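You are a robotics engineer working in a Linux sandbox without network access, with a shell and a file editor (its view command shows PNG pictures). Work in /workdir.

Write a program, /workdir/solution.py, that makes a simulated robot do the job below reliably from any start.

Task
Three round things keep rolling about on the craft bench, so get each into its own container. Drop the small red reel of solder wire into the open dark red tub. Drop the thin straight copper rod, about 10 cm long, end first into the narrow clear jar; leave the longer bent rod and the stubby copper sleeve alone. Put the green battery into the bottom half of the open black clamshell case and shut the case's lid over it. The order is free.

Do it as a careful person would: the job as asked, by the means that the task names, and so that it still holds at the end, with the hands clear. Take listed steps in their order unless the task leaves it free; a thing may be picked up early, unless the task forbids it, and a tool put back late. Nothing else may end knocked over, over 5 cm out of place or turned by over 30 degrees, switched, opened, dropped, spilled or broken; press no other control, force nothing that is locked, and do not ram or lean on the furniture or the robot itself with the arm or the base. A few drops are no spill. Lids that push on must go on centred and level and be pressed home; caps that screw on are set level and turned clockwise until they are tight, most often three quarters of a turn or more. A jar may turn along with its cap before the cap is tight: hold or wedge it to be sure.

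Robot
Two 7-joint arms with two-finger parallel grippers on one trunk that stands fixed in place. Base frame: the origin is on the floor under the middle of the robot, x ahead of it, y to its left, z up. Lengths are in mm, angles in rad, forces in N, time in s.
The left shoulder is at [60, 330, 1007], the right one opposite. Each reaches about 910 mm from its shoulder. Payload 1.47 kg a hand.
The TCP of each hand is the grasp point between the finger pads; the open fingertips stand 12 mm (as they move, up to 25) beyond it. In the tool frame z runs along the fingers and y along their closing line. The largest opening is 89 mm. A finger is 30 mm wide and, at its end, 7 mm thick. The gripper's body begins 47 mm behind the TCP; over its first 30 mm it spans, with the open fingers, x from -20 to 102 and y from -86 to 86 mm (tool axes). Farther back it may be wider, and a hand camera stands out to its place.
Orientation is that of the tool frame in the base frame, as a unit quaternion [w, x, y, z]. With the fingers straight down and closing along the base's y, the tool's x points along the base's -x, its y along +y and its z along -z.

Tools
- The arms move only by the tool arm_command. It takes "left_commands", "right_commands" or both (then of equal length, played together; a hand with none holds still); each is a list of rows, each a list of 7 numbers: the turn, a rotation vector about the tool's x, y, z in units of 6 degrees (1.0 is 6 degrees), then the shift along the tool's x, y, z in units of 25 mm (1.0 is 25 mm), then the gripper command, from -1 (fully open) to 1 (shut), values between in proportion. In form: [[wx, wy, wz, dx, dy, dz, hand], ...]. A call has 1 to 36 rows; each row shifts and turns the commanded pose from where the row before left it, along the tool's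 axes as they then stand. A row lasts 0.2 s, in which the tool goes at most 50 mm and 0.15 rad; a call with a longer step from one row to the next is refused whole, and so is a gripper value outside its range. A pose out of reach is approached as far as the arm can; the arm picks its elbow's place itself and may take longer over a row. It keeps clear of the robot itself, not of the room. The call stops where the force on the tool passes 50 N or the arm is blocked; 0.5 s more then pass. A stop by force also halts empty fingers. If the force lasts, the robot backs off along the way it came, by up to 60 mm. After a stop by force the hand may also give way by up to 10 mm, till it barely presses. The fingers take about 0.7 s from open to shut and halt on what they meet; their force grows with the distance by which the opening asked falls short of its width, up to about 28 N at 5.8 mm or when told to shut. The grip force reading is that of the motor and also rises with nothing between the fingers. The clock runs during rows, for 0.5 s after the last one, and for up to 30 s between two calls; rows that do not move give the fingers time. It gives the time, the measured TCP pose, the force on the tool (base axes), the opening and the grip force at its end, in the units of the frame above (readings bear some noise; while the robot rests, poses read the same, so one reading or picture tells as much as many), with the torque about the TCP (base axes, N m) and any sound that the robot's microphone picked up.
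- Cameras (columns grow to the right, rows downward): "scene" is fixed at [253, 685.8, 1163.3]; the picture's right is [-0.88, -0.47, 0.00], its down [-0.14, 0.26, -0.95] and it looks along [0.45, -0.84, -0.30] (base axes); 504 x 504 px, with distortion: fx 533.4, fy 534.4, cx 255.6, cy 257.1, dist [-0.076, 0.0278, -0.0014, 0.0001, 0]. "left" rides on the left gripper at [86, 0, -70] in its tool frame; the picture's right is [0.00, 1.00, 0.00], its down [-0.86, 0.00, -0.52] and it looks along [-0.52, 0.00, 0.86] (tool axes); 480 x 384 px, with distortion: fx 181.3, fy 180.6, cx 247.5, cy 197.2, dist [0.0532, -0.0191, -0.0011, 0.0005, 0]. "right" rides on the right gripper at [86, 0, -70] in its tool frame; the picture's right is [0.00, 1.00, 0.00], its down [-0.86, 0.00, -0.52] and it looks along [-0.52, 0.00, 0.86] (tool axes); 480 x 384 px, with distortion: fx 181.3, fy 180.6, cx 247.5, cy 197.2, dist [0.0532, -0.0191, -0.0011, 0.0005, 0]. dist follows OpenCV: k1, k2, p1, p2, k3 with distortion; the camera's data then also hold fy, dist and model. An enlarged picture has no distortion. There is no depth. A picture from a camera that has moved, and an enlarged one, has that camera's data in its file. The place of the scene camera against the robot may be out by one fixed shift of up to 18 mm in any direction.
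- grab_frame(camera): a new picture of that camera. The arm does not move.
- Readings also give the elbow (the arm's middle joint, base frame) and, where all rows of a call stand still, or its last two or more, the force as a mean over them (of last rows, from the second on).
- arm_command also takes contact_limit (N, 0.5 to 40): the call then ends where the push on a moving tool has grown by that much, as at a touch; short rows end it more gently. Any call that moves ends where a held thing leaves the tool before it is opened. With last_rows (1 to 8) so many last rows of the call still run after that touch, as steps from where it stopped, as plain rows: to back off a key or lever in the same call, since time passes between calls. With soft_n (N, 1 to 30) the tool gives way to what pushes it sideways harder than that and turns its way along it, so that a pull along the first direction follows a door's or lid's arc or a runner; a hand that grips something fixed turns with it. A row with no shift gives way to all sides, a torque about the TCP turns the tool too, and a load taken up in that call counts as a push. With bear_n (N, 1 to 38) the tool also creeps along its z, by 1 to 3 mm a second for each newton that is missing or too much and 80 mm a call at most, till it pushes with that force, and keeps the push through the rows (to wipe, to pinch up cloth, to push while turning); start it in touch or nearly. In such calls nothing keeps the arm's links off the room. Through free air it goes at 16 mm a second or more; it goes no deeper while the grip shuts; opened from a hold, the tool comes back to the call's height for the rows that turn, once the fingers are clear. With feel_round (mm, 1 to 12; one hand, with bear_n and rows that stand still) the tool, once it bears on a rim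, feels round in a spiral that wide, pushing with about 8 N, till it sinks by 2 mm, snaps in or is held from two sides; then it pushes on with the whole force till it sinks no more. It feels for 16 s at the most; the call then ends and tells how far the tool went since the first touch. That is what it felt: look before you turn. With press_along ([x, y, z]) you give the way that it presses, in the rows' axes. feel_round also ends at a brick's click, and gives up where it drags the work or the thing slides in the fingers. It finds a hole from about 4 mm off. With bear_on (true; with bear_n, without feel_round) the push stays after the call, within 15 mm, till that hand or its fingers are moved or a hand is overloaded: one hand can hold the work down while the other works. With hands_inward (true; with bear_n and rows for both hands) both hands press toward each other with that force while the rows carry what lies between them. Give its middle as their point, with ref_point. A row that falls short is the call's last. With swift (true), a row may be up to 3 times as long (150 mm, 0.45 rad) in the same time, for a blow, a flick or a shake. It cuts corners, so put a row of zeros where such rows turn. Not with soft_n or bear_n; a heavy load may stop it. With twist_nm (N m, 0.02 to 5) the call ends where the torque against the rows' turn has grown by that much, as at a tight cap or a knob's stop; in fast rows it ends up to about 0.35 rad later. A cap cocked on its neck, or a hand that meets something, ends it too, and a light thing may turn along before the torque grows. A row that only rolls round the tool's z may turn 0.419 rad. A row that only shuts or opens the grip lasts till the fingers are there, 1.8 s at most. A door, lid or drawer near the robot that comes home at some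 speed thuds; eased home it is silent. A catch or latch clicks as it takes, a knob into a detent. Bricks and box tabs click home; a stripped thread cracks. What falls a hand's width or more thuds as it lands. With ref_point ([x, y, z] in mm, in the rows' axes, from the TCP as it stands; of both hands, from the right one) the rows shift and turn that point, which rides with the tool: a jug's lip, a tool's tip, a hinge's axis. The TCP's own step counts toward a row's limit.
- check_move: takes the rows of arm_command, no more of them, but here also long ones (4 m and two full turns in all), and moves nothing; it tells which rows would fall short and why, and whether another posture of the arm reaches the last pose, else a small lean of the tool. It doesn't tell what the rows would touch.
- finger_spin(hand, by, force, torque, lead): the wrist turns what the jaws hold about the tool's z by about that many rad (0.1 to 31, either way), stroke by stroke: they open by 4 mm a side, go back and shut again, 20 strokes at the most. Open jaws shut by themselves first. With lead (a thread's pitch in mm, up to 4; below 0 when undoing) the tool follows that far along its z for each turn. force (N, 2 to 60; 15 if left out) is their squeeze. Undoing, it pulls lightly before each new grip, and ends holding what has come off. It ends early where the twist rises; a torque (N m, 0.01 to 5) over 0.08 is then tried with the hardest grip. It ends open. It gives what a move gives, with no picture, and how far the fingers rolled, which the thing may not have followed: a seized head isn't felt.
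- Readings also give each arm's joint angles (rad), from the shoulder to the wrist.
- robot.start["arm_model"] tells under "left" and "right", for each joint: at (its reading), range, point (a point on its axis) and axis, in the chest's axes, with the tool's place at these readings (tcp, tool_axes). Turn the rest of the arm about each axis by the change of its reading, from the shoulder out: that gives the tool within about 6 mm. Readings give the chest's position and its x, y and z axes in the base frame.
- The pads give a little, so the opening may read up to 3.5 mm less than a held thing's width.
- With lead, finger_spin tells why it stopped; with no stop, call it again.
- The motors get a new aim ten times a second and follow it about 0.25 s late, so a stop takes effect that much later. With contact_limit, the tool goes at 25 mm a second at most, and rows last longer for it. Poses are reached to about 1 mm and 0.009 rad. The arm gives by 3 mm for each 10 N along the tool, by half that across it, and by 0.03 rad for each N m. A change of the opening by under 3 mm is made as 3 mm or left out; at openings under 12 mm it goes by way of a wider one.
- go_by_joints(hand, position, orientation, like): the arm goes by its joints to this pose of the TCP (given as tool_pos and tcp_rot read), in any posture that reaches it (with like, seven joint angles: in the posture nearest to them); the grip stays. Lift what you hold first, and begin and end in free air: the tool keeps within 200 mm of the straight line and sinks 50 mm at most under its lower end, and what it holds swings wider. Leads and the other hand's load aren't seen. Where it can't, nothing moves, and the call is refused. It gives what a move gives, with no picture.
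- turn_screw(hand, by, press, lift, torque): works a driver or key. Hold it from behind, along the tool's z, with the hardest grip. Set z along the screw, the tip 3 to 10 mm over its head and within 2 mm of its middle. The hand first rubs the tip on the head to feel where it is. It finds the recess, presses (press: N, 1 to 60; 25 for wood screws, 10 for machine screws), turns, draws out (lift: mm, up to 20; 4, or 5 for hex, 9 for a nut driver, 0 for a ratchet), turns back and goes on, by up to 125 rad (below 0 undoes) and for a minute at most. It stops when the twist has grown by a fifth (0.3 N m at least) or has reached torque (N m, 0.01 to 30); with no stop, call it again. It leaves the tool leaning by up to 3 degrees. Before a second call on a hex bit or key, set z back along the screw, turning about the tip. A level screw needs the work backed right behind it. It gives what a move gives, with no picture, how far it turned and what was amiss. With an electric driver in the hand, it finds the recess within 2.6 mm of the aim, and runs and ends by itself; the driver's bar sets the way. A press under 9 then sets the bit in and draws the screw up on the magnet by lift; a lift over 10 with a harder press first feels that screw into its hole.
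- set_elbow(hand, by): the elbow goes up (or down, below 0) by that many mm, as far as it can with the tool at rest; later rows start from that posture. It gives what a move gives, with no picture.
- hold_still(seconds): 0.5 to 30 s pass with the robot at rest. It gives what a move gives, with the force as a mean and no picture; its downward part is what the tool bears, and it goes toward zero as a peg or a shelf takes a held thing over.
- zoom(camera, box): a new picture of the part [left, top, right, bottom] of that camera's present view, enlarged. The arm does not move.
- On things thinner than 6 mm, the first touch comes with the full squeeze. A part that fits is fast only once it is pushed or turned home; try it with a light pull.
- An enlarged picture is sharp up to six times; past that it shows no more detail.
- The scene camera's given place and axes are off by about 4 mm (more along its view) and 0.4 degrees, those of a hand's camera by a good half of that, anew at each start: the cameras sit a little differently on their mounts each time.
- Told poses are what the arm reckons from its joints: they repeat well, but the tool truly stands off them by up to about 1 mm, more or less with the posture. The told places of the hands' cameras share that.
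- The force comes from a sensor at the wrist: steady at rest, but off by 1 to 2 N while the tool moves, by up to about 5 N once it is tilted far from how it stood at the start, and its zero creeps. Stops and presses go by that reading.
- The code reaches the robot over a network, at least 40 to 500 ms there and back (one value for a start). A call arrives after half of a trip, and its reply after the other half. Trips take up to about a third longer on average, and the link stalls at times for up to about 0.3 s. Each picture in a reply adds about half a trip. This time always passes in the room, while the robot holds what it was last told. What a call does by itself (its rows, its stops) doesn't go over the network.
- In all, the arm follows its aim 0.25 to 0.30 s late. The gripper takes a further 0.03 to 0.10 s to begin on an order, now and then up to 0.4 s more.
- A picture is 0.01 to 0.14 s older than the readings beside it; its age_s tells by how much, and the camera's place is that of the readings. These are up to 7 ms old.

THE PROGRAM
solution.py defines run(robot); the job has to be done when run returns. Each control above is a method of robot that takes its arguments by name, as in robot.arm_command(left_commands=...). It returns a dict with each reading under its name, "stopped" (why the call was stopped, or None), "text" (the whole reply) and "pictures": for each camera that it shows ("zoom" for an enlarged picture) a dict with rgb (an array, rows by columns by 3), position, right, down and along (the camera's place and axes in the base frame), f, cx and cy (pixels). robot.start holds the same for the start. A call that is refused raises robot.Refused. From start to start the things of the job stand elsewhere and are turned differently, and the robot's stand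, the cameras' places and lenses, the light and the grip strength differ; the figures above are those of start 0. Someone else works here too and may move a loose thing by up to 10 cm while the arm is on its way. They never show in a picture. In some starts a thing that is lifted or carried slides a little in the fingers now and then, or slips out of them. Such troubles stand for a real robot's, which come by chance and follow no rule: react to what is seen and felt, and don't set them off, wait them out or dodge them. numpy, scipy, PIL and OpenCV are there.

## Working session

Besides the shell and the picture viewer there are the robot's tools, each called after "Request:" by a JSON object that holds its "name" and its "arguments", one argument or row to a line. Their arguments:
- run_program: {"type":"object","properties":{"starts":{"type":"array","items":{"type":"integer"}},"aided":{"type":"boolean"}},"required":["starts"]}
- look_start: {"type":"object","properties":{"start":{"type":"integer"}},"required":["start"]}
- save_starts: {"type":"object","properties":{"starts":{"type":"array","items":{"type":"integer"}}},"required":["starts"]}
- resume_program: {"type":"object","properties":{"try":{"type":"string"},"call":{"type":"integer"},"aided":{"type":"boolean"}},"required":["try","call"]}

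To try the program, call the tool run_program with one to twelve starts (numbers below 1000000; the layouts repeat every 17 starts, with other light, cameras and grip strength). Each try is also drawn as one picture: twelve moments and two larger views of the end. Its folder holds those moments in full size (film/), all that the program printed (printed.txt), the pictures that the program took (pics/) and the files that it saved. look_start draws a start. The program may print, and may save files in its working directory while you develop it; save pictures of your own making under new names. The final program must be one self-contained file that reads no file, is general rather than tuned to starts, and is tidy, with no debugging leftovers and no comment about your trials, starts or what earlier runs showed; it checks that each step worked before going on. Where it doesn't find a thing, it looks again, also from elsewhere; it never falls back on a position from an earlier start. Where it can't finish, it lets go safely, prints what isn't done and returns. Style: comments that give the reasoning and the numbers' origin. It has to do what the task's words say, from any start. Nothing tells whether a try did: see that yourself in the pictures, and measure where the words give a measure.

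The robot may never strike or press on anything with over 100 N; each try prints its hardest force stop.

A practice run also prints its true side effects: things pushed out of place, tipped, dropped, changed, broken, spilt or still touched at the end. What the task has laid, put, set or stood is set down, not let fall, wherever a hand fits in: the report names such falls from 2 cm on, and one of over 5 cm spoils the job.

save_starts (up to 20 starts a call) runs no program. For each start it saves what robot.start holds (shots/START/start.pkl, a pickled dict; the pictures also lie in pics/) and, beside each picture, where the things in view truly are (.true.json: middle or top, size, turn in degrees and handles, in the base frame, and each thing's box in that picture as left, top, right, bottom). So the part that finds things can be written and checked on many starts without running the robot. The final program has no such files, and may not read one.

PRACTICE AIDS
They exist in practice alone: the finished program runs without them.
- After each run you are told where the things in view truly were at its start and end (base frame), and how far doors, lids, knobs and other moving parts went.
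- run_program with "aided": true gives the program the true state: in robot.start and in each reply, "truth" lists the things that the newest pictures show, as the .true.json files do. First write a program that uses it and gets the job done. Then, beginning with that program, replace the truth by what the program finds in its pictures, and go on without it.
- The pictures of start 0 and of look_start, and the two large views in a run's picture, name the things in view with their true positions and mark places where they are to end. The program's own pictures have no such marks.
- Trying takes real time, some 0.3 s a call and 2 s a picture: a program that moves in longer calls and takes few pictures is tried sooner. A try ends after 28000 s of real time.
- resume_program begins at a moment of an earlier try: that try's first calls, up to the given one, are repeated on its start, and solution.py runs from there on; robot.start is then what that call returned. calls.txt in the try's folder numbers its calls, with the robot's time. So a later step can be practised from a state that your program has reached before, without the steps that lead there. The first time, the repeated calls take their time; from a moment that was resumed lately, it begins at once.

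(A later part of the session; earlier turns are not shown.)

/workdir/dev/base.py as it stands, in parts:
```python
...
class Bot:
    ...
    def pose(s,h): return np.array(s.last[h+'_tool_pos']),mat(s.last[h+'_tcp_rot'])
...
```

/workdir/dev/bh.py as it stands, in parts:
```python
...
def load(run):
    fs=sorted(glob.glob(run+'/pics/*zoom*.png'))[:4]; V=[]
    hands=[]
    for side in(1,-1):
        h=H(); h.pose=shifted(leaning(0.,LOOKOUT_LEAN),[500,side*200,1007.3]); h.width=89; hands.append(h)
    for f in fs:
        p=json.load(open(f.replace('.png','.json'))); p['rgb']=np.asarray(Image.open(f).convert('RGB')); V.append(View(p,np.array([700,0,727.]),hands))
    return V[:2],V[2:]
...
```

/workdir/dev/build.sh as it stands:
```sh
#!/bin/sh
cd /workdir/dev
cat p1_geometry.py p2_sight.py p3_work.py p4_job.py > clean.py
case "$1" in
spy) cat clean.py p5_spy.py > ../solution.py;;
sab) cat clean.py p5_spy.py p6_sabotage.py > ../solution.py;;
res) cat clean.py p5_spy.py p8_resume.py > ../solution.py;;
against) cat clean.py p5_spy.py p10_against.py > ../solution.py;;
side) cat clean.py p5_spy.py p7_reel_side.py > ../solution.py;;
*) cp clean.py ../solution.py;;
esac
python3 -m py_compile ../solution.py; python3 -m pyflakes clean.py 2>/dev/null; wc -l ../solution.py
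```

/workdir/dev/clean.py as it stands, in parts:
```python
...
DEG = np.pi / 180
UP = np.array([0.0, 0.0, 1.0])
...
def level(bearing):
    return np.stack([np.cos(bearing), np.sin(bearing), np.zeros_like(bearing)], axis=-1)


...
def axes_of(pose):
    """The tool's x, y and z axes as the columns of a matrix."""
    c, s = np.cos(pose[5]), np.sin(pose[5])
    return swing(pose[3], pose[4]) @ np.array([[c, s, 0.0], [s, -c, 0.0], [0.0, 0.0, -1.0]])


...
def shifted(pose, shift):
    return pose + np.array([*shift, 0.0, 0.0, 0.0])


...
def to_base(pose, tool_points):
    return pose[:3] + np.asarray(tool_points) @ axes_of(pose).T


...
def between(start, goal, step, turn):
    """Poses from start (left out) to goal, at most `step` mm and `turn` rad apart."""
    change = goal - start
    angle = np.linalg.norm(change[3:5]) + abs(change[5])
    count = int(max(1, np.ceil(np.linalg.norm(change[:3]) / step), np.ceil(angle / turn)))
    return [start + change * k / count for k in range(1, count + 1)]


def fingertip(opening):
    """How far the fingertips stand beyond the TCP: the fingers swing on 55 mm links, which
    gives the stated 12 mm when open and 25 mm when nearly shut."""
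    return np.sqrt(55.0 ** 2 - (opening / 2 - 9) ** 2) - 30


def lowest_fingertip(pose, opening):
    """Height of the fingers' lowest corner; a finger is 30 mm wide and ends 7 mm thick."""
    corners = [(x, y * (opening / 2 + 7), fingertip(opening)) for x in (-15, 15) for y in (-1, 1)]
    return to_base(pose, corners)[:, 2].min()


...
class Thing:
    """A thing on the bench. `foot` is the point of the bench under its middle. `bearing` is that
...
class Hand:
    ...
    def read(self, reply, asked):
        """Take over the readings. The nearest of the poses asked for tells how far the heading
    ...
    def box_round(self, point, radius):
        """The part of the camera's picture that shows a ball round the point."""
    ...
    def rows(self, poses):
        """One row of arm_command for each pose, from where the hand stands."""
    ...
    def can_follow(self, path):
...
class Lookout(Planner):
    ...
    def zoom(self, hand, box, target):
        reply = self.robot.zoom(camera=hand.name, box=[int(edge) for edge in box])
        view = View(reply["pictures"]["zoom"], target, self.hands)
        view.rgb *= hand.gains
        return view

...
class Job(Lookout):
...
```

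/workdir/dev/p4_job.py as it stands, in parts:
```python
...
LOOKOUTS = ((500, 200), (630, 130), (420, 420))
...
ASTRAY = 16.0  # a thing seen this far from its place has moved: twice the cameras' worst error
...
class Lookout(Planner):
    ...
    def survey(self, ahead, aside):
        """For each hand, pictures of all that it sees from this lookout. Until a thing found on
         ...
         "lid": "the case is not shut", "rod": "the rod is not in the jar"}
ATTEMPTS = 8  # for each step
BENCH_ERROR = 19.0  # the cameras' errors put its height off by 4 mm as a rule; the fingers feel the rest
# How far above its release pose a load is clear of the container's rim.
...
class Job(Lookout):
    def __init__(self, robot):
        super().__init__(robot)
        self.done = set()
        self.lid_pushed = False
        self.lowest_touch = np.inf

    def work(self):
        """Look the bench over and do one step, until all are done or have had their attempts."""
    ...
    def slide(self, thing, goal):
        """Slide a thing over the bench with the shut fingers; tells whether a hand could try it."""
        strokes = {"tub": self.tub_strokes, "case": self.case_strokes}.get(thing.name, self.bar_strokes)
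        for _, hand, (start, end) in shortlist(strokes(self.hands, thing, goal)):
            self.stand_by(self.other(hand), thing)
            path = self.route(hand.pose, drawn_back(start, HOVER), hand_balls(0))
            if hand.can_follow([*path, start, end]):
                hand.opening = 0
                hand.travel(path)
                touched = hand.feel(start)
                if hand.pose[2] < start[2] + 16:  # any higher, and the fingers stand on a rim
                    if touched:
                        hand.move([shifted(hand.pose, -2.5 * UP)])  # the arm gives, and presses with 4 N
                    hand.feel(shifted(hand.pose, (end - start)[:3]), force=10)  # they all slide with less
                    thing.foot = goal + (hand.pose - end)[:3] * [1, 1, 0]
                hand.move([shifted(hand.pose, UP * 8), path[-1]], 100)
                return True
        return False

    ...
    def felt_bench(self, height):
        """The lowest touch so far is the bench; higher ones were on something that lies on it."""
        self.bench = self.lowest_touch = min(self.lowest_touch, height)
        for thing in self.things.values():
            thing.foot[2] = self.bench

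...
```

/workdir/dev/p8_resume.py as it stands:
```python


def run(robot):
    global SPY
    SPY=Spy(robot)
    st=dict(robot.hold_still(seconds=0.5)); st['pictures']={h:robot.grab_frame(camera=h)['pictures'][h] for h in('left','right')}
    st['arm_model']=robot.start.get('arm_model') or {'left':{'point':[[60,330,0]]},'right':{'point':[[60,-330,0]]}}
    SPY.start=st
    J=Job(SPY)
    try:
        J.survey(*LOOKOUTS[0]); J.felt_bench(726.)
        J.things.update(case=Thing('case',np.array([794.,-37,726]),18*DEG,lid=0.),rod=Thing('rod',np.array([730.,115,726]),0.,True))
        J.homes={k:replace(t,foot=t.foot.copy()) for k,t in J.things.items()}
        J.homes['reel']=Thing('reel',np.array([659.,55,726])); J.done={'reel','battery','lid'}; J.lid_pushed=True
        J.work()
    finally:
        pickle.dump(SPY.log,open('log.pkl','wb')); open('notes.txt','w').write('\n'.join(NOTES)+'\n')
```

Request:
{"name": "run_program", "arguments": {
  "starts": [4005,4010,146],
  "aided": true
}}

```text
start 4005: the program ran to its end; ended at 231 s after 133 calls; force stops 0; side effects: none; picture: runs/038_start4005/film.png
truly, at the start (base frame, mm): solder wire reel middle [609.0, -45.0, 739.0], turned 180.0 degrees; dark red tub middle [740.0, 150.0, 767.0], turned 180.0 degrees; rechargeable battery middle [610.0, 90.0, 732.0], turned 180.0 degrees; shell case top [746.0, -136.0, 727.0], turned -162.0 degrees; short copper rod middle [680.0, 15.0, 728.0], turned 180.0 degrees; clear parts jar middle [800.0, 20.0, 771.0], turned 180.0 degrees; clamshell case lid middle [770.0, -214.0, 809.0], turned to 95.0 degrees (shut 0.0, open 95.0)
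truly, at the end (base frame, mm): solder wire reel middle [747.0, 147.0, 743.0], turned -130.0 degrees; dark red tub middle [740.0, 149.0, 767.0], turned 180.0 degrees; rechargeable battery middle [742.0, -141.0, 734.0], turned -124.0 degrees; short copper rod middle [800.0, 19.0, 779.0], turned -118.0 degrees; clear parts jar middle [800.0, 20.0, 771.0], turned 180.0 degrees; clamshell case lid middle [746.0, -135.0, 779.0], turned to -0.0 degrees (shut 0.0, open 95.0); copper sleeve middle [630.0, -290.0, 729.0], turned 180.0 degrees; black clamshell case middle [746.0, -136.0, 739.0], turned -162.0 degrees; pliers middle [698.0, -403.0, 731.0], turned -175.0 degrees; grey bench mat middle [802.0, 253.0, 724.0], turned 180.0 degrees; cross screwdriver middle [670.0, -500.0, 738.0], turned -176.0 degrees; bent copper rod middle [839.0, 293.0, 727.0], turned 176.0 degrees
truly, parts that move: clamshell case lid turns from 0 (shut) to 95 (open) degrees: 95 at the start, -0 to 95 on the way, -0 at the end

start 4010: the program ran to its end; ended at 315 s after 156 calls; force stops 0; side effects: none; picture: runs/038_start4010/film.png
truly, at the start (base frame, mm): solder wire reel middle [659.0, -45.0, 739.0], turned 180.0 degrees; dark red tub middle [790.0, 150.0, 767.0], turned 180.0 degrees; rechargeable battery middle [660.0, 90.0, 732.0], turned 180.0 degrees; shell case top [796.0, -136.0, 727.0], turned -162.0 degrees; short copper rod middle [730.0, 15.0, 728.0], turned 180.0 degrees; clear parts jar middle [850.0, 20.0, 771.0], turned 180.0 degrees; clamshell case lid middle [820.0, -214.0, 809.0], turned to 95.0 degrees (shut 0.0, open 95.0)
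truly, at the end (base frame, mm): solder wire reel middle [805.0, 148.0, 743.0], turned -164.0 degrees; dark red tub middle [790.0, 150.0, 767.0], turned -180.0 degrees; rechargeable battery middle [766.0, -143.0, 734.0], turned 74.0 degrees; short copper rod middle [852.0, 22.0, 779.0], turned -115.0 degrees; clear parts jar middle [850.0, 20.0, 771.0], turned 180.0 degrees; clamshell case lid middle [796.0, -135.0, 779.0], turned to -0.0 degrees (shut 0.0, open 95.0); copper sleeve middle [680.0, -290.0, 729.0], turned 180.0 degrees; black clamshell case middle [796.0, -136.0, 739.0], turned -162.0 degrees; pliers middle [748.0, -403.0, 731.0], turned -175.0 degrees; grey bench mat middle [852.0, 253.0, 724.0], turned 180.0 degrees
truly, parts that move: clamshell case lid turns from 0 (shut) to 95 (open) degrees: 95 at the start, -0 to 95 on the way, -0 at the end
Starting over: the fingers missed the battery

start 146: the program ran to its end; ended at 209 s after 133 calls; force stops 0; side effects: none; picture: runs/038_start146/film.png
truly, at the start (base frame, mm): solder wire reel middle [609.0, -45.0, 739.0], turned 180.0 degrees; dark red tub middle [740.0, 150.0, 767.0], turned 180.0 degrees; rechargeable battery middle [610.0, 90.0, 732.0], turned 180.0 degrees; shell case top [746.0, -136.0, 727.0], turned -162.0 degrees; short copper rod middle [680.0, 15.0, 728.0], turned 180.0 degrees; clear parts jar middle [800.0, 20.0, 771.0], turned 180.0 degrees; clamshell case lid middle [770.0, -214.0, 809.0], turned to 95.0 degrees (shut 0.0, open 95.0); copper sleeve middle [630.0, -290.0, 729.0], turned 180.0 degrees
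truly, at the end (base frame, mm): solder wire reel middle [756.0, 152.0, 743.0], turned -167.0 degrees; dark red tub middle [743.0, 150.0, 767.0], turned -177.0 degrees; rechargeable battery middle [746.0, -141.0, 734.0], turned -124.0 degrees; short copper rod middle [791.0, 21.0, 779.0], turned -172.0 degrees; clear parts jar middle [800.0, 20.0, 771.0], turned 180.0 degrees; clamshell case lid middle [746.0, -135.0, 779.0], turned to -0.0 degrees (shut 0.0, open 95.0); copper sleeve middle [630.0, -290.0, 729.0], turned 180.0 degrees; black clamshell case middle [746.0, -136.0, 739.0], turned -162.0 degrees; pliers middle [698.0, -403.0, 731.0], turned -175.0 degrees; grey bench mat middle [802.0, 253.0, 724.0], turned 180.0 degrees; cross screwdriver middle [670.0, -500.0, 738.0], turned -176.0 degrees
truly, parts that move: clamshell case lid turns from 0 (shut) to 95 (open) degrees: 95 at the start, -0 to 95 on the way, -0 at the end
```

```bash
cd /workdir; awk '{print $1,$4}' runs/037_start4005/calls.txt | sed -n '95,282p' | awk '{if($2!=p){printf "%s:%s ",$1,substr($2,1,2)};p=$2}'; python3 - <<'EOF'
import glob,json,numpy as np
from PIL import Image
fs=sorted(glob.glob('/workdir/runs/037_start4005/pics/*zoom*.json'))
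sel=[]
for f in fs:
    p=json.load(open(f))
    if abs(p['position'][1]-200)<6 and abs(p['position'][0]-521)<8 and p['cx']<100 and p['f']<420: sel.append(f)
print(len(sel),[f[-13:-10] for f in sel])
sel=sel[3:11]
W=Image.new('RGB',(1280,600))
for k,f in enumerate(sel): W.paste(Image.open(f.replace('.json','.png')).crop((60,60,380,360)),(320*(k%4),300*(k//4)))
W.save('/workdir/dev/m.png')
EOF
```

```text
95:zo 101:ch 102:ar 103:ch 104:ar 105:zo 106:ar 111:ch 112:ar 113:ch 114:ar 115:ch 116:ar 117:zo 125:ch 126:ar 127:ch 128:ar 133:ch 134:ar 135:ch 136:ar 137:zo 145:ch 146:ar 147:ch 148:ar 153:ch 154:ar 155:ch 156:ar 157:zo 165:ch 166:ar 167:ch 168:ar 173:ch 174:ar 175:ch 176:ar 177:zo 185:ch 186:ar 187:ch 188:ar 193:ch 194:ar 195:ch 196:ar 197:zo 205:ch 206:ar 207:ch 208:ar 213:ch 214:ar 215:ch 216:ar 217:zo 225:ch 226:ar 227:ch 228:ar 229:zo 230:ar 239:ch 240:ar 241:go 242:ch 243:ar 244:zo 252:ch 253:ar 254:ch 255:ar 256:zo 257:ar 262:ch 263:ar 264:zo 265:ar 267:zo 268:ar 271:ch 272:ar 273:ch 274:ar 275:zo 12 ['005', '048', '088', '116', '143', '167', '189', '212', '234', '256', '285', '318']
```

View /workdir/dev/m.png

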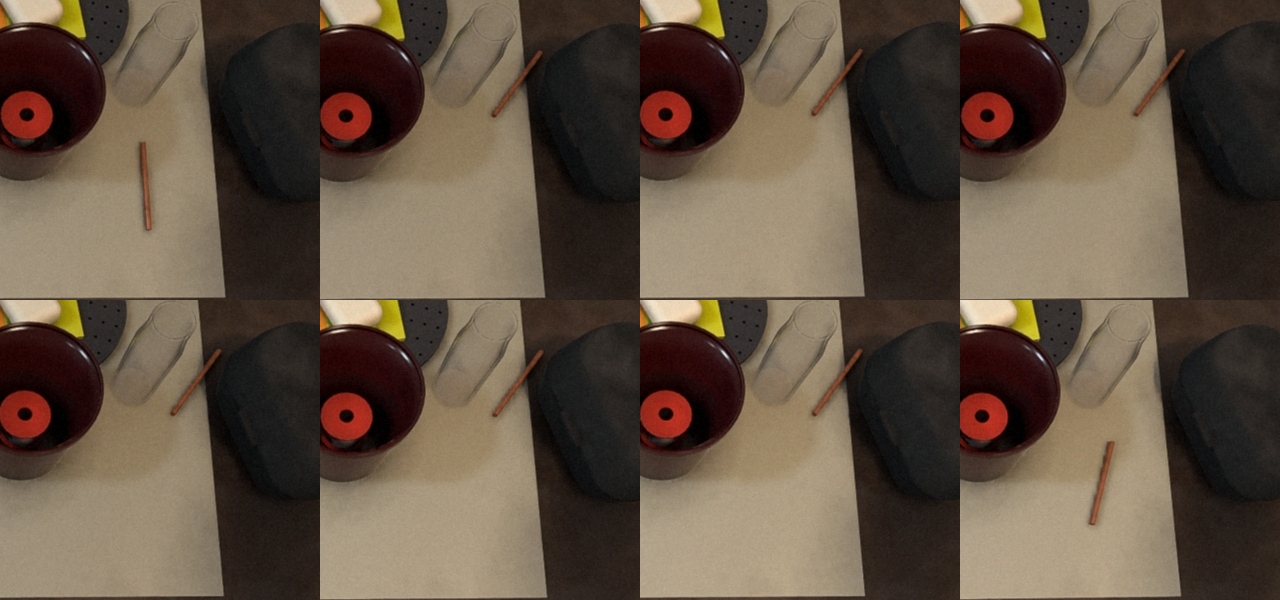

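```bash
cd /workdir; cat > dev/p9_show.py <<'EOF'


def run(robot):
    from PIL import Image
    s=robot.start
    print(s['stopped'],[(h,s[h+'_tool_pos'],s[h+'_contact_force'],s[h+'_gripper_width']) for h in('left','right')])
    st=dict(robot.hold_still(seconds=0.5)); st['pictures']={h:robot.grab_frame(camera=h)['pictures'][h] for h in('left','right')}
    st['arm_model']={'left':{'point':[[60,330,0]]},'right':{'point':[[60,-330,0]]}}
    robot.start=st; J=Job(robot); H=min(J.hands,key=lambda h:h.pose[2]); tip=to_base(H.pose,[0,0,fingertip(0)])
    print(H.name,tip.round(1),(H.pose[3:]/DEG).round(),lowest_fingertip(H.pose,H.width),st[H.name+'_contact_force'])
    for h in J.hands:
        Image.fromarray(robot.zoom(camera=h.name,box=[int(e) for e in h.box_round(tip,70)])['pictures']['zoom']['rgb']).save(f'x_{h.name}.png')
    p=robot.grab_frame(camera='scene')['pictures']['scene']; d=tip-p['position']; z=d@p['along']
    u,v=p['cx']+p['f']*(d@p['right'])/z,p['cy']+p['f']*(d@p['down'])/z
    Image.fromarray(robot.zoom(camera='scene',box=[int(u-52),int(v-72),int(u+52),int(v+32)])['pictures']['zoom']['rgb']).save('x_scene.png')
EOF
cat dev/clean.py dev/p9_show.py > solution.py; sed -n 127,133p runs/037_start4005/calls.txt
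```

```text
127 235.9 s check_move
128 242.0 s arm_command
129 246.4 s arm_command
130 247.3 s arm_command
131 250.8 s arm_command
132 252.5 s arm_command
133 252.7 s check_move
```

Request:
{"name": "resume_program", "arguments": {
  "try": "037_start4005",
  "call": 130,
  "aided": true
}}

```text
start 4005: the program ran to its end; ended at 250 s after 7 calls; force stops 0; side effects: copper rod is still touched; picture: runs/039_start4005/film.png
truly, at the start (base frame, mm): solder wire reel middle [609.0, -45.0, 739.0], turned 180.0 degrees; dark red tub middle [740.0, 150.0, 767.0], turned 180.0 degrees; rechargeable battery middle [610.0, 90.0, 732.0], turned 180.0 degrees; shell case top [746.0, -136.0, 727.0], turned -162.0 degrees; short copper rod middle [680.0, 15.0, 728.0], turned 180.0 degrees; clear parts jar middle [800.0, 20.0, 771.0], turned 180.0 degrees; clamshell case lid middle [770.0, -214.0, 809.0], turned to 95.0 degrees (shut 0.0, open 95.0)
truly, at the end (base frame, mm): solder wire reel middle [745.0, 148.0, 743.0], turned -167.0 degrees; dark red tub middle [740.0, 150.0, 767.0], turned -180.0 degrees; short copper rod middle [804.0, -54.0, 728.0], turned -37.0 degrees; clear parts jar middle [800.0, 20.0, 771.0], turned 180.0 degrees; clamshell case lid middle [746.0, -135.0, 779.0], turned to -0.0 degrees (shut 0.0, open 95.0); black clamshell case middle [746.0, -136.0, 739.0], turned -162.0 degrees; round soldering plate middle [900.0, 115.0, 728.0], turned 180.0 degrees; white polishing bar middle [902.0, 147.0, 747.0], turned -152.0 degrees; yellow sandpaper packet middle [905.0, 145.0, 733.0], turned -172.0 degrees; grey bench mat middle [802.0, 253.0, 724.0], turned 180.0 degrees; bent copper rod middle [839.0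, 293.0, 727.0], turned 176.0 degrees; pliers middle [698.0, -403.0, 731.0], turned -175.0 degrees; cross screwdriver middle [670.0, -500.0, 738.0], turned -176.0 degrees; ball of cotton wadding middle [918.0, -400.0, 768.0], turned 180.0 degrees; white parts basket middle [925.0, -400.0, 763.0], turned 180.0 degrees; bag of brass rods middle [1055.0, 245.0, 857.0], turned 180.0 degrees
truly, parts that move: clamshell case lid turns from 0 (shut) to 95 (open) degrees: 95 at the start, -0 to 95 on the way, -0 at the end
None [('left', [764.6, -25.9, 754.2], [-0.7, 1.2, 2.8], 0.0), ('right', [592.6, -343.1, 1055.0], [-1.4, 0.1, 0.5], 0.0)]
left [774.4 -33.  733.2] [  24.  -18. -127.] 729.6356824258943 [-1.0, 1.6, 3.0]
```

```bash
cd /workdir; python3 -c "
from PIL import Image
ims=[Image.open(f'runs/039_start4005/x_{c}.png') for c in ('scene','left','right')]
W=Image.new('RGB',(1470,504))
W.paste(ims[0],(0,0));W.paste(ims[1],(505,0));W.paste(ims[2],(990,0));W.resize((1176,403)).save('dev/m.png')"
cat > dev/p9_drag.py <<'EOF'


def run(robot):
    st=dict(robot.hold_still(seconds=0.5)); st['pictures']={h:robot.grab_frame(camera=h)['pictures'][h] for h in('left','right')}
    st['arm_model']={'left':{'point':[[60,330,0]]},'right':{'point':[[60,-330,0]]}}
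    robot.start=st; J=Job(robot); H=min(J.hands,key=lambda h:h.pose[2]); H.opening=0
    way=-level(-37*DEG)
    for k in range(4):
        r=robot.arm_command(left_commands=H.rows(between(H.pose,shifted(H.pose,way*12),4.4,0.1)),contact_limit=10); H.read(r,[H.pose])
        print(r['stopped'],H.pose[:3],r['left_contact_force'],[t['centre'] for t in r.get('truth',[]) if t['name']=='short copper rod'])
EOF
cat dev/clean.py dev/p9_drag.py > solution.py
```

```text
(no output)
```

View /workdir/dev/m.png

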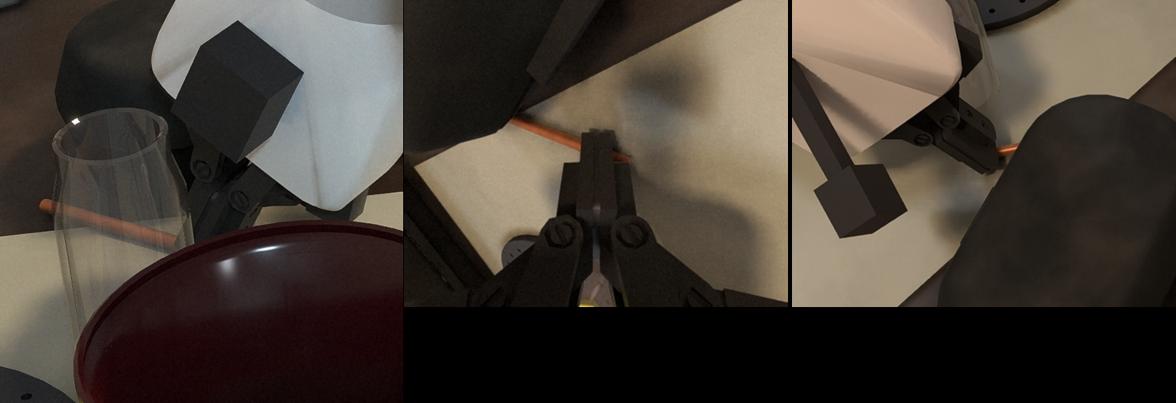

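Request:
{"name": "resume_program", "arguments": {
  "try": "037_start4005",
  "call": 130,
  "aided": true
}}

```text
start 4005: the program ran to its end; ended at 255 s after 7 calls; force stops 0; side effects: none; picture: runs/040_start4005/film.png
truly, at the start (base frame, mm): solder wire reel middle [609.0, -45.0, 739.0], turned 180.0 degrees; dark red tub middle [740.0, 150.0, 767.0], turned 180.0 degrees; rechargeable battery middle [610.0, 90.0, 732.0], turned 180.0 degrees; shell case top [746.0, -136.0, 727.0], turned -162.0 degrees; short copper rod middle [680.0, 15.0, 728.0], turned 180.0 degrees; clear parts jar middle [800.0, 20.0, 771.0], turned 180.0 degrees; clamshell case lid middle [770.0, -214.0, 809.0], turned to 95.0 degrees (shut 0.0, open 95.0)
truly, at the end (base frame, mm): solder wire reel middle [745.0, 148.0, 743.0], turned -167.0 degrees; dark red tub middle [740.0, 150.0, 767.0], turned -180.0 degrees; short copper rod middle [805.0, -55.0, 728.0], turned -37.0 degrees; clear parts jar middle [800.0, 20.0, 771.0], turned 180.0 degrees; clamshell case lid middle [746.0, -135.0, 779.0], turned to -0.0 degrees (shut 0.0, open 95.0); black clamshell case middle [746.0, -136.0, 739.0], turned -162.0 degrees; round soldering plate middle [900.0, 115.0, 728.0], turned 180.0 degrees; white polishing bar middle [902.0, 147.0, 747.0], turned -152.0 degrees; yellow sandpaper packet middle [905.0, 145.0, 733.0], turned -172.0 degrees; grey bench mat middle [802.0, 253.0, 724.0], turned 180.0 degrees; bent copper rod middle [839.0, 293.0, 727.0], turned 176.0 degrees; pliers middle [698.0, -403.0, 731.0], turned -175.0 degrees; cross screwdriver middle [670.0, -500.0, 738.0], turned -176.0 degrees; red tool pouch middle [988.0, 335.0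, 762.0], turned 172.0 degrees; bag of brass rods middle [1055.0, 245.0, 857.0], turned 180.0 degrees; ball of cotton wadding middle [918.0, -400.0, 768.0], turned 180.0 degrees
truly, parts that move: clamshell case lid turns from 0 (shut) to 95 (open) degrees: 95 at the start, -0 to 95 on the way, -0 at the end
None [755.3 -20.  753.1] [-0.1, 1.0, 0.0] [[805.0, -55.0, 728.0]]
None [745.7 -11.7 752.2] [0.1, 0.8, -0.2] [[805.0, -55.0, 728.0]]
None [735.9  -4.4 752.4] [0.1, 0.8, 0.3] [[805.0, -55.0, 728.0]]
None [726.4   2.5 752.5] [-0.2, 0.7, -0.1] [[805.0, -55.0, 728.0]]
```

```bash
cd /workdir; cat > dev/p9_drag.py <<'EOF'


def run(robot):
    st=dict(robot.hold_still(seconds=0.5)); st['pictures']={h:robot.grab_frame(camera=h)['pictures'][h] for h in('left','right')}
    st['arm_model']={'left':{'point':[[60,330,0]]},'right':{'point':[[60,-330,0]]}}
    robot.start=st; J=Job(robot); H=min(J.hands,key=lambda h:h.pose[2]); H.opening=0
    way=-level(-37*DEG)
    def show(r): H.read(r,[H.pose]); print(r['stopped'],H.pose[:3],r['left_contact_force'],[t['centre'] for t in r.get('truth',[]) if t['name']=='short copper rod'])
    down=lambda: [float(x) for x in -UP@axes_of(H.pose)]
    show(robot.arm_command(left_commands=H.rows([H.pose]*5+between(H.pose,shifted(H.pose,way*5),1,0.1)),bear_n=7,press_along=down()))
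    show(robot.arm_command(left_commands=H.rows([H.pose]*3+between(H.pose,shifted(H.pose,way*30),3,0.1)),bear_n=7,press_along=down()))
EOF
cat dev/clean.py dev/p9_drag.py > solution.py; for d in 028_start160 029_start169 031_start167 029_start170 031_start171 034_start176 034_start122 034_start125 035_start180 035_start181 035_start182; do grep -E -A2 "feel slide.*True" runs/$d/notes.txt | grep -E "feel slide.*True|MOVED (short|rech)" | cut -c1-110 | sed "s/^/$d /"; done
```

```text
028_start160 196  feel slide left True dz 8.2 tip 728.1 w 0.0 [ 45.   6. -83.]
028_start160 198    MOVED short copper rod [735.0, -149.0, 726.0] -> [637.0, -162.0, 726.0] -173.0 103
029_start169 220  feel slide left True dz 42.4 tip 760.1 w 0.0 [ 40.  21. -63.]
029_start169 258  feel slide left True dz 41.8 tip 759.4 w 0.0 [ 40.  21. -63.]
029_start169 276  feel slide left True dz 8.6 tip 726.2 w 0.0 [ 40.  20. -63.]
029_start169 278    MOVED short copper rod [728.0, -4.0, 726.0] -> [677.0, -31.0, 726.0] -153.0 75
031_start167 163  feel slide right True dz 9.6 tip 730.9 w 0.0 [ 14.   5. 108.]
031_start167 165    MOVED short copper rod [760.0, -1.0, 728.0] -> [708.0, -23.0, 727.0] -165.0 55
029_start170 104  feel slide right True dz 7.0 tip 736.1 w 0.0 [ 14.   4. -74.]
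029_start170 106    MOVED rechargeable battery [743.0, -80.0, 730.0] -> [611.0, -116.0, 730.0] -162.0 64
031_start171 104  feel slide right True dz 7.2 tip 736.4 w 0.0 [ 14.   4. -73.]
031_start171 106    MOVED rechargeable battery [743.0, -130.0, 730.0] -> [611.0, -169.0, 730.0] -162.0 39
034_start176 191  feel slide left True dz 8.6 tip 729.4 w 0.0 [ 45.   1. -88.]
034_start176 211  feel slide left True dz 8.9 tip 729.7 w 0.0 [ 45.  -2. -92.]
035_start180 80  feel slide left True dz 8.7 tip 737.8 w 0.0 [  26.  -36. -144.]
035_start180 100  feel slide left True dz 8.8 tip 738.0 w 0.0 [  26.  -37. -145.]
035_start180 120  feel slide left True dz 8.9 tip 738.1 w 0.0 [  25.  -37. -145.]
035_start180 140  feel slide left True dz 8.6 tip 737.8 w 0.0 [  27.  -36. -144.]
035_start180 160  feel slide left True dz 8.0 tip 737.2 w 0.0 [  26.  -37. -145.]
035_start180 162    MOVED rechargeable battery [672.0, 108.0, 732.0] -> [666.0, 103.0, 732.0] 132.0 85
035_start182 80  feel slide left True dz 8.7 tip 738.1 w 0.0 [ 15.  26. -29.]
```

Request:
{"name": "resume_program", "arguments": {
  "try": "037_start4005",
  "call": 130,
  "aided": true
}}

```text
start 4005: the program ran to its end; ended at 256 s after 5 calls; force stops 0; side effects: grey mat is still touched; picture: runs/041_start4005/film.png
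truly, at the start (base frame, mm): solder wire reel middle [609.0, -45.0, 739.0], turned 180.0 degrees; dark red tub middle [740.0, 150.0, 767.0], turned 180.0 degrees; rechargeable battery middle [610.0, 90.0, 732.0], turned 180.0 degrees; shell case top [746.0, -136.0, 727.0], turned -162.0 degrees; short copper rod middle [680.0, 15.0, 728.0], turned 180.0 degrees; clear parts jar middle [800.0, 20.0, 771.0], turned 180.0 degrees; clamshell case lid middle [770.0, -214.0, 809.0], turned to 95.0 degrees (shut 0.0, open 95.0)
truly, at the end (base frame, mm): solder wire reel middle [745.0, 148.0, 743.0], turned -167.0 degrees; dark red tub middle [740.0, 150.0, 767.0], turned -180.0 degrees; short copper rod middle [805.0, -54.0, 728.0], turned -36.0 degrees; clear parts jar middle [800.0, 20.0, 771.0], turned 180.0 degrees; clamshell case lid middle [746.0, -135.0, 779.0], turned to -0.0 degrees (shut 0.0, open 95.0); black clamshell case middle [746.0, -136.0, 739.0], turned -162.0 degrees; round soldering plate middle [900.0, 115.0, 728.0], turned 180.0 degrees; white polishing bar middle [902.0, 147.0, 747.0], turned -152.0 degrees; yellow sandpaper packet middle [905.0, 145.0, 733.0], turned -172.0 degrees; grey bench mat middle [802.0, 253.0, 724.0], turned 180.0 degrees; bent copper rod middle [839.0, 293.0, 727.0], turned 176.0 degrees; pliers middle [698.0, -403.0, 731.0], turned -175.0 degrees; cross screwdriver middle [670.0, -500.0, 738.0], turned -176.0 degrees; red tool pouch middle [988.0, 335.0, 762.0], turned 172.0 degrees; bag of brass rods middle [1055.0, 245.0, 857.0], turned 180.0 degrees; ball of cotton wadding middle [918.0, -400.0, 768.0], turned 180.0 degrees
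truly, parts that move: clamshell case lid turns from 0 (shut) to 95 (open) degrees: 95 at the start, -0 to 95 on the way, -0 at the end
None [763.4 -26.  754.3] [2.7, -1.4, 6.5] [[804.0, -54.0, 728.0]]
None [739.7  -7.8 747.8] [3.1, -2.4, 5.3] [[805.0, -54.0, 728.0]]
```

```bash
cd /workdir/dev; python3 - <<'EOF'
def sub(f,a,b,n=1):
    s=open(f).read(); assert s.count(a)==n,(f,a,s.count(a)); open(f,'w').write(s.replace(a,b))
sub('p4_job.py','''ATTEMPTS = 8  # for each step
''','''ATTEMPTS = 12  # for each step: enough to go through all the ways of freeing a thing
''')
sub('p4_job.py','''        self.lowest_touch = np.inf
''','''        self.lowest_touch = np.inf
        self.slid = []  # the things, as they stood each time that a hand set out to slide them
''')
sub('p4_job.py','''        """Slide a thing over the bench with the shut fingers; tells whether a hand could try it."""
''','''        """Slide a thing over the bench with the shut fingers; tells whether a hand could try it.
        Leaning fingers may slip on it, so it is given up once two tries have left it in place."""
        if sum(old.name == thing.name and np.linalg.norm(old.foot - thing.foot) < ASTRAY for old in self.slid) > 1:
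            return False
''')
sub('p4_job.py','''            if hand.can_follow([*path, start, end]):
                hand.opening = 0
''','''            if hand.can_follow([*path, start, end]):
                self.slid.append(replace(thing))
                hand.opening = 0
''')
s=open('p8_resume.py').read()
a=s.index('        J.survey'); b=s.index('        J.work()')
s=s[:a]+'''        J.survey(*LOOKOUTS[0]); J.felt_bench(725.)
        f=lambda x,y: np.array([x,y,725.])
        J.things.update(case=Thing('case',f(746,-136),18*DEG,lid=0.),rod=Thing('rod',f(680,15),0.,True),tub=Thing('tub',f(740,150)))
        J.homes={k:replace(t,foot=t.foot.copy()) for k,t in J.things.items()}
        J.homes['reel']=Thing('reel',f(609,-45)); J.done={'reel','battery','lid'}; J.lid_pushed=True
'''+s[b:]
open('p8_resume.py','w').write(s)
EOF
./build.sh res; awk 'length>120' clean.py
```

```text
1514 ../solution.py
```

Request:
{"name": "resume_program", "arguments": {
  "try": "037_start4005",
  "call": 116,
  "aided": true
}}

```text
start 4005: the program ran to its end; ended at 467 s after 137 calls; force stops 0; side effects: none; picture: runs/042_start4005/film.png
truly, at the start (base frame, mm): solder wire reel middle [609.0, -45.0, 739.0], turned 180.0 degrees; dark red tub middle [740.0, 150.0, 767.0], turned 180.0 degrees; rechargeable battery middle [610.0, 90.0, 732.0], turned 180.0 degrees; shell case top [746.0, -136.0, 727.0], turned -162.0 degrees; short copper rod middle [680.0, 15.0, 728.0], turned 180.0 degrees; clear parts jar middle [800.0, 20.0, 771.0], turned 180.0 degrees; clamshell case lid middle [770.0, -214.0, 809.0], turned to 95.0 degrees (shut 0.0, open 95.0)
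truly, at the end (base frame, mm): solder wire reel middle [745.0, 148.0, 743.0], turned -167.0 degrees; dark red tub middle [740.0, 150.0, 767.0], turned -180.0 degrees; short copper rod middle [799.0, 19.0, 779.0], turned 66.0 degrees; clear parts jar middle [800.0, 20.0, 771.0], turned 180.0 degrees; clamshell case lid middle [750.0, -157.0, 779.0], turned to -0.0 degrees (shut 0.0, open 95.0); copper sleeve middle [630.0, -290.0, 729.0], turned 180.0 degrees; black clamshell case middle [750.0, -158.0, 739.0], turned -165.0 degrees; pliers middle [698.0, -403.0, 731.0], turned -175.0 degrees; grey bench mat middle [802.0, 253.0, 724.0], turned 180.0 degrees; cross screwdriver middle [670.0, -500.0, 738.0], turned -176.0 degrees; 35 mm steel nail middle [679.0, 496.0, 728.0], turned 180.0 degrees; bent copper rod middle [839.0, 293.0, 727.0], turned 176.0 degrees
truly, parts that move: clamshell case lid turns from 0 (shut) to 95 (open) degrees: 95 at the start, -0 to 95 on the way, -0 at the end
```

```bash
cd /workdir; grep -E "feel slide|MOVED|approach|SETBACK|cannot|injar" $(ls -d runs/*_start4005 | tail -1)/notes.txt | cut -c1-130
```

```text
14  injar 0.03
14  approach rod 0 None
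14  approach rod 0 None
19  feel slide left True dz 9.1 tip 730.0 w 0.0 [  24.  -18. -128.]
21  feel slide left False dz -2.1 tip 727.9 w 0.0 [  24.  -18. -127.]
34  injar 0.04
34  approach rod 0 None
34  approach rod 0 None
39  feel slide left True dz 9.0 tip 730.0 w 0.0 [  24.  -18. -128.]
41  feel slide left False dz -2.4 tip 727.4 w 0.0 [  24.  -18. -128.]
54  injar 0.03
54  approach rod 0 None
54  approach rod 0 None
59  feel slide left False dz 0.8 tip 743.9 w 0.0 [ 21. -25. -35.]
60    MOVED rechargeable battery [744.0, -141.0, 734.0] -> [748.0, -162.0, 734.0] -128.0 13
60    MOVED black clamshell case [746.0, -136.0, 739.0] -> [750.0, -158.0, 739.0] -165.0 0
60  feel slide left False dz 4.0 tip 747.9 w 0.0 [ 21. -26. -34.]
73  injar 0.03
73  approach rod 0 None
77  approach rod 6 ('left', [0, 60, 4], 13, -43)
83 SETBACK None
100  injar 0.02
104  approach rod 64 ('left', [0, 10, 0], 24, -37)
121    MOVED short copper rod [799.0, 19.0, 808.0] -> [799.0, 19.0, 779.0] 75.0 90
134  injar 0.76
```

```bash
cd /workdir/dev; ./build.sh; cp clean.py clean_v5.py; cmp clean.py ../solution.py && echo clean
```

```text
1428 ../solution.py
clean
```

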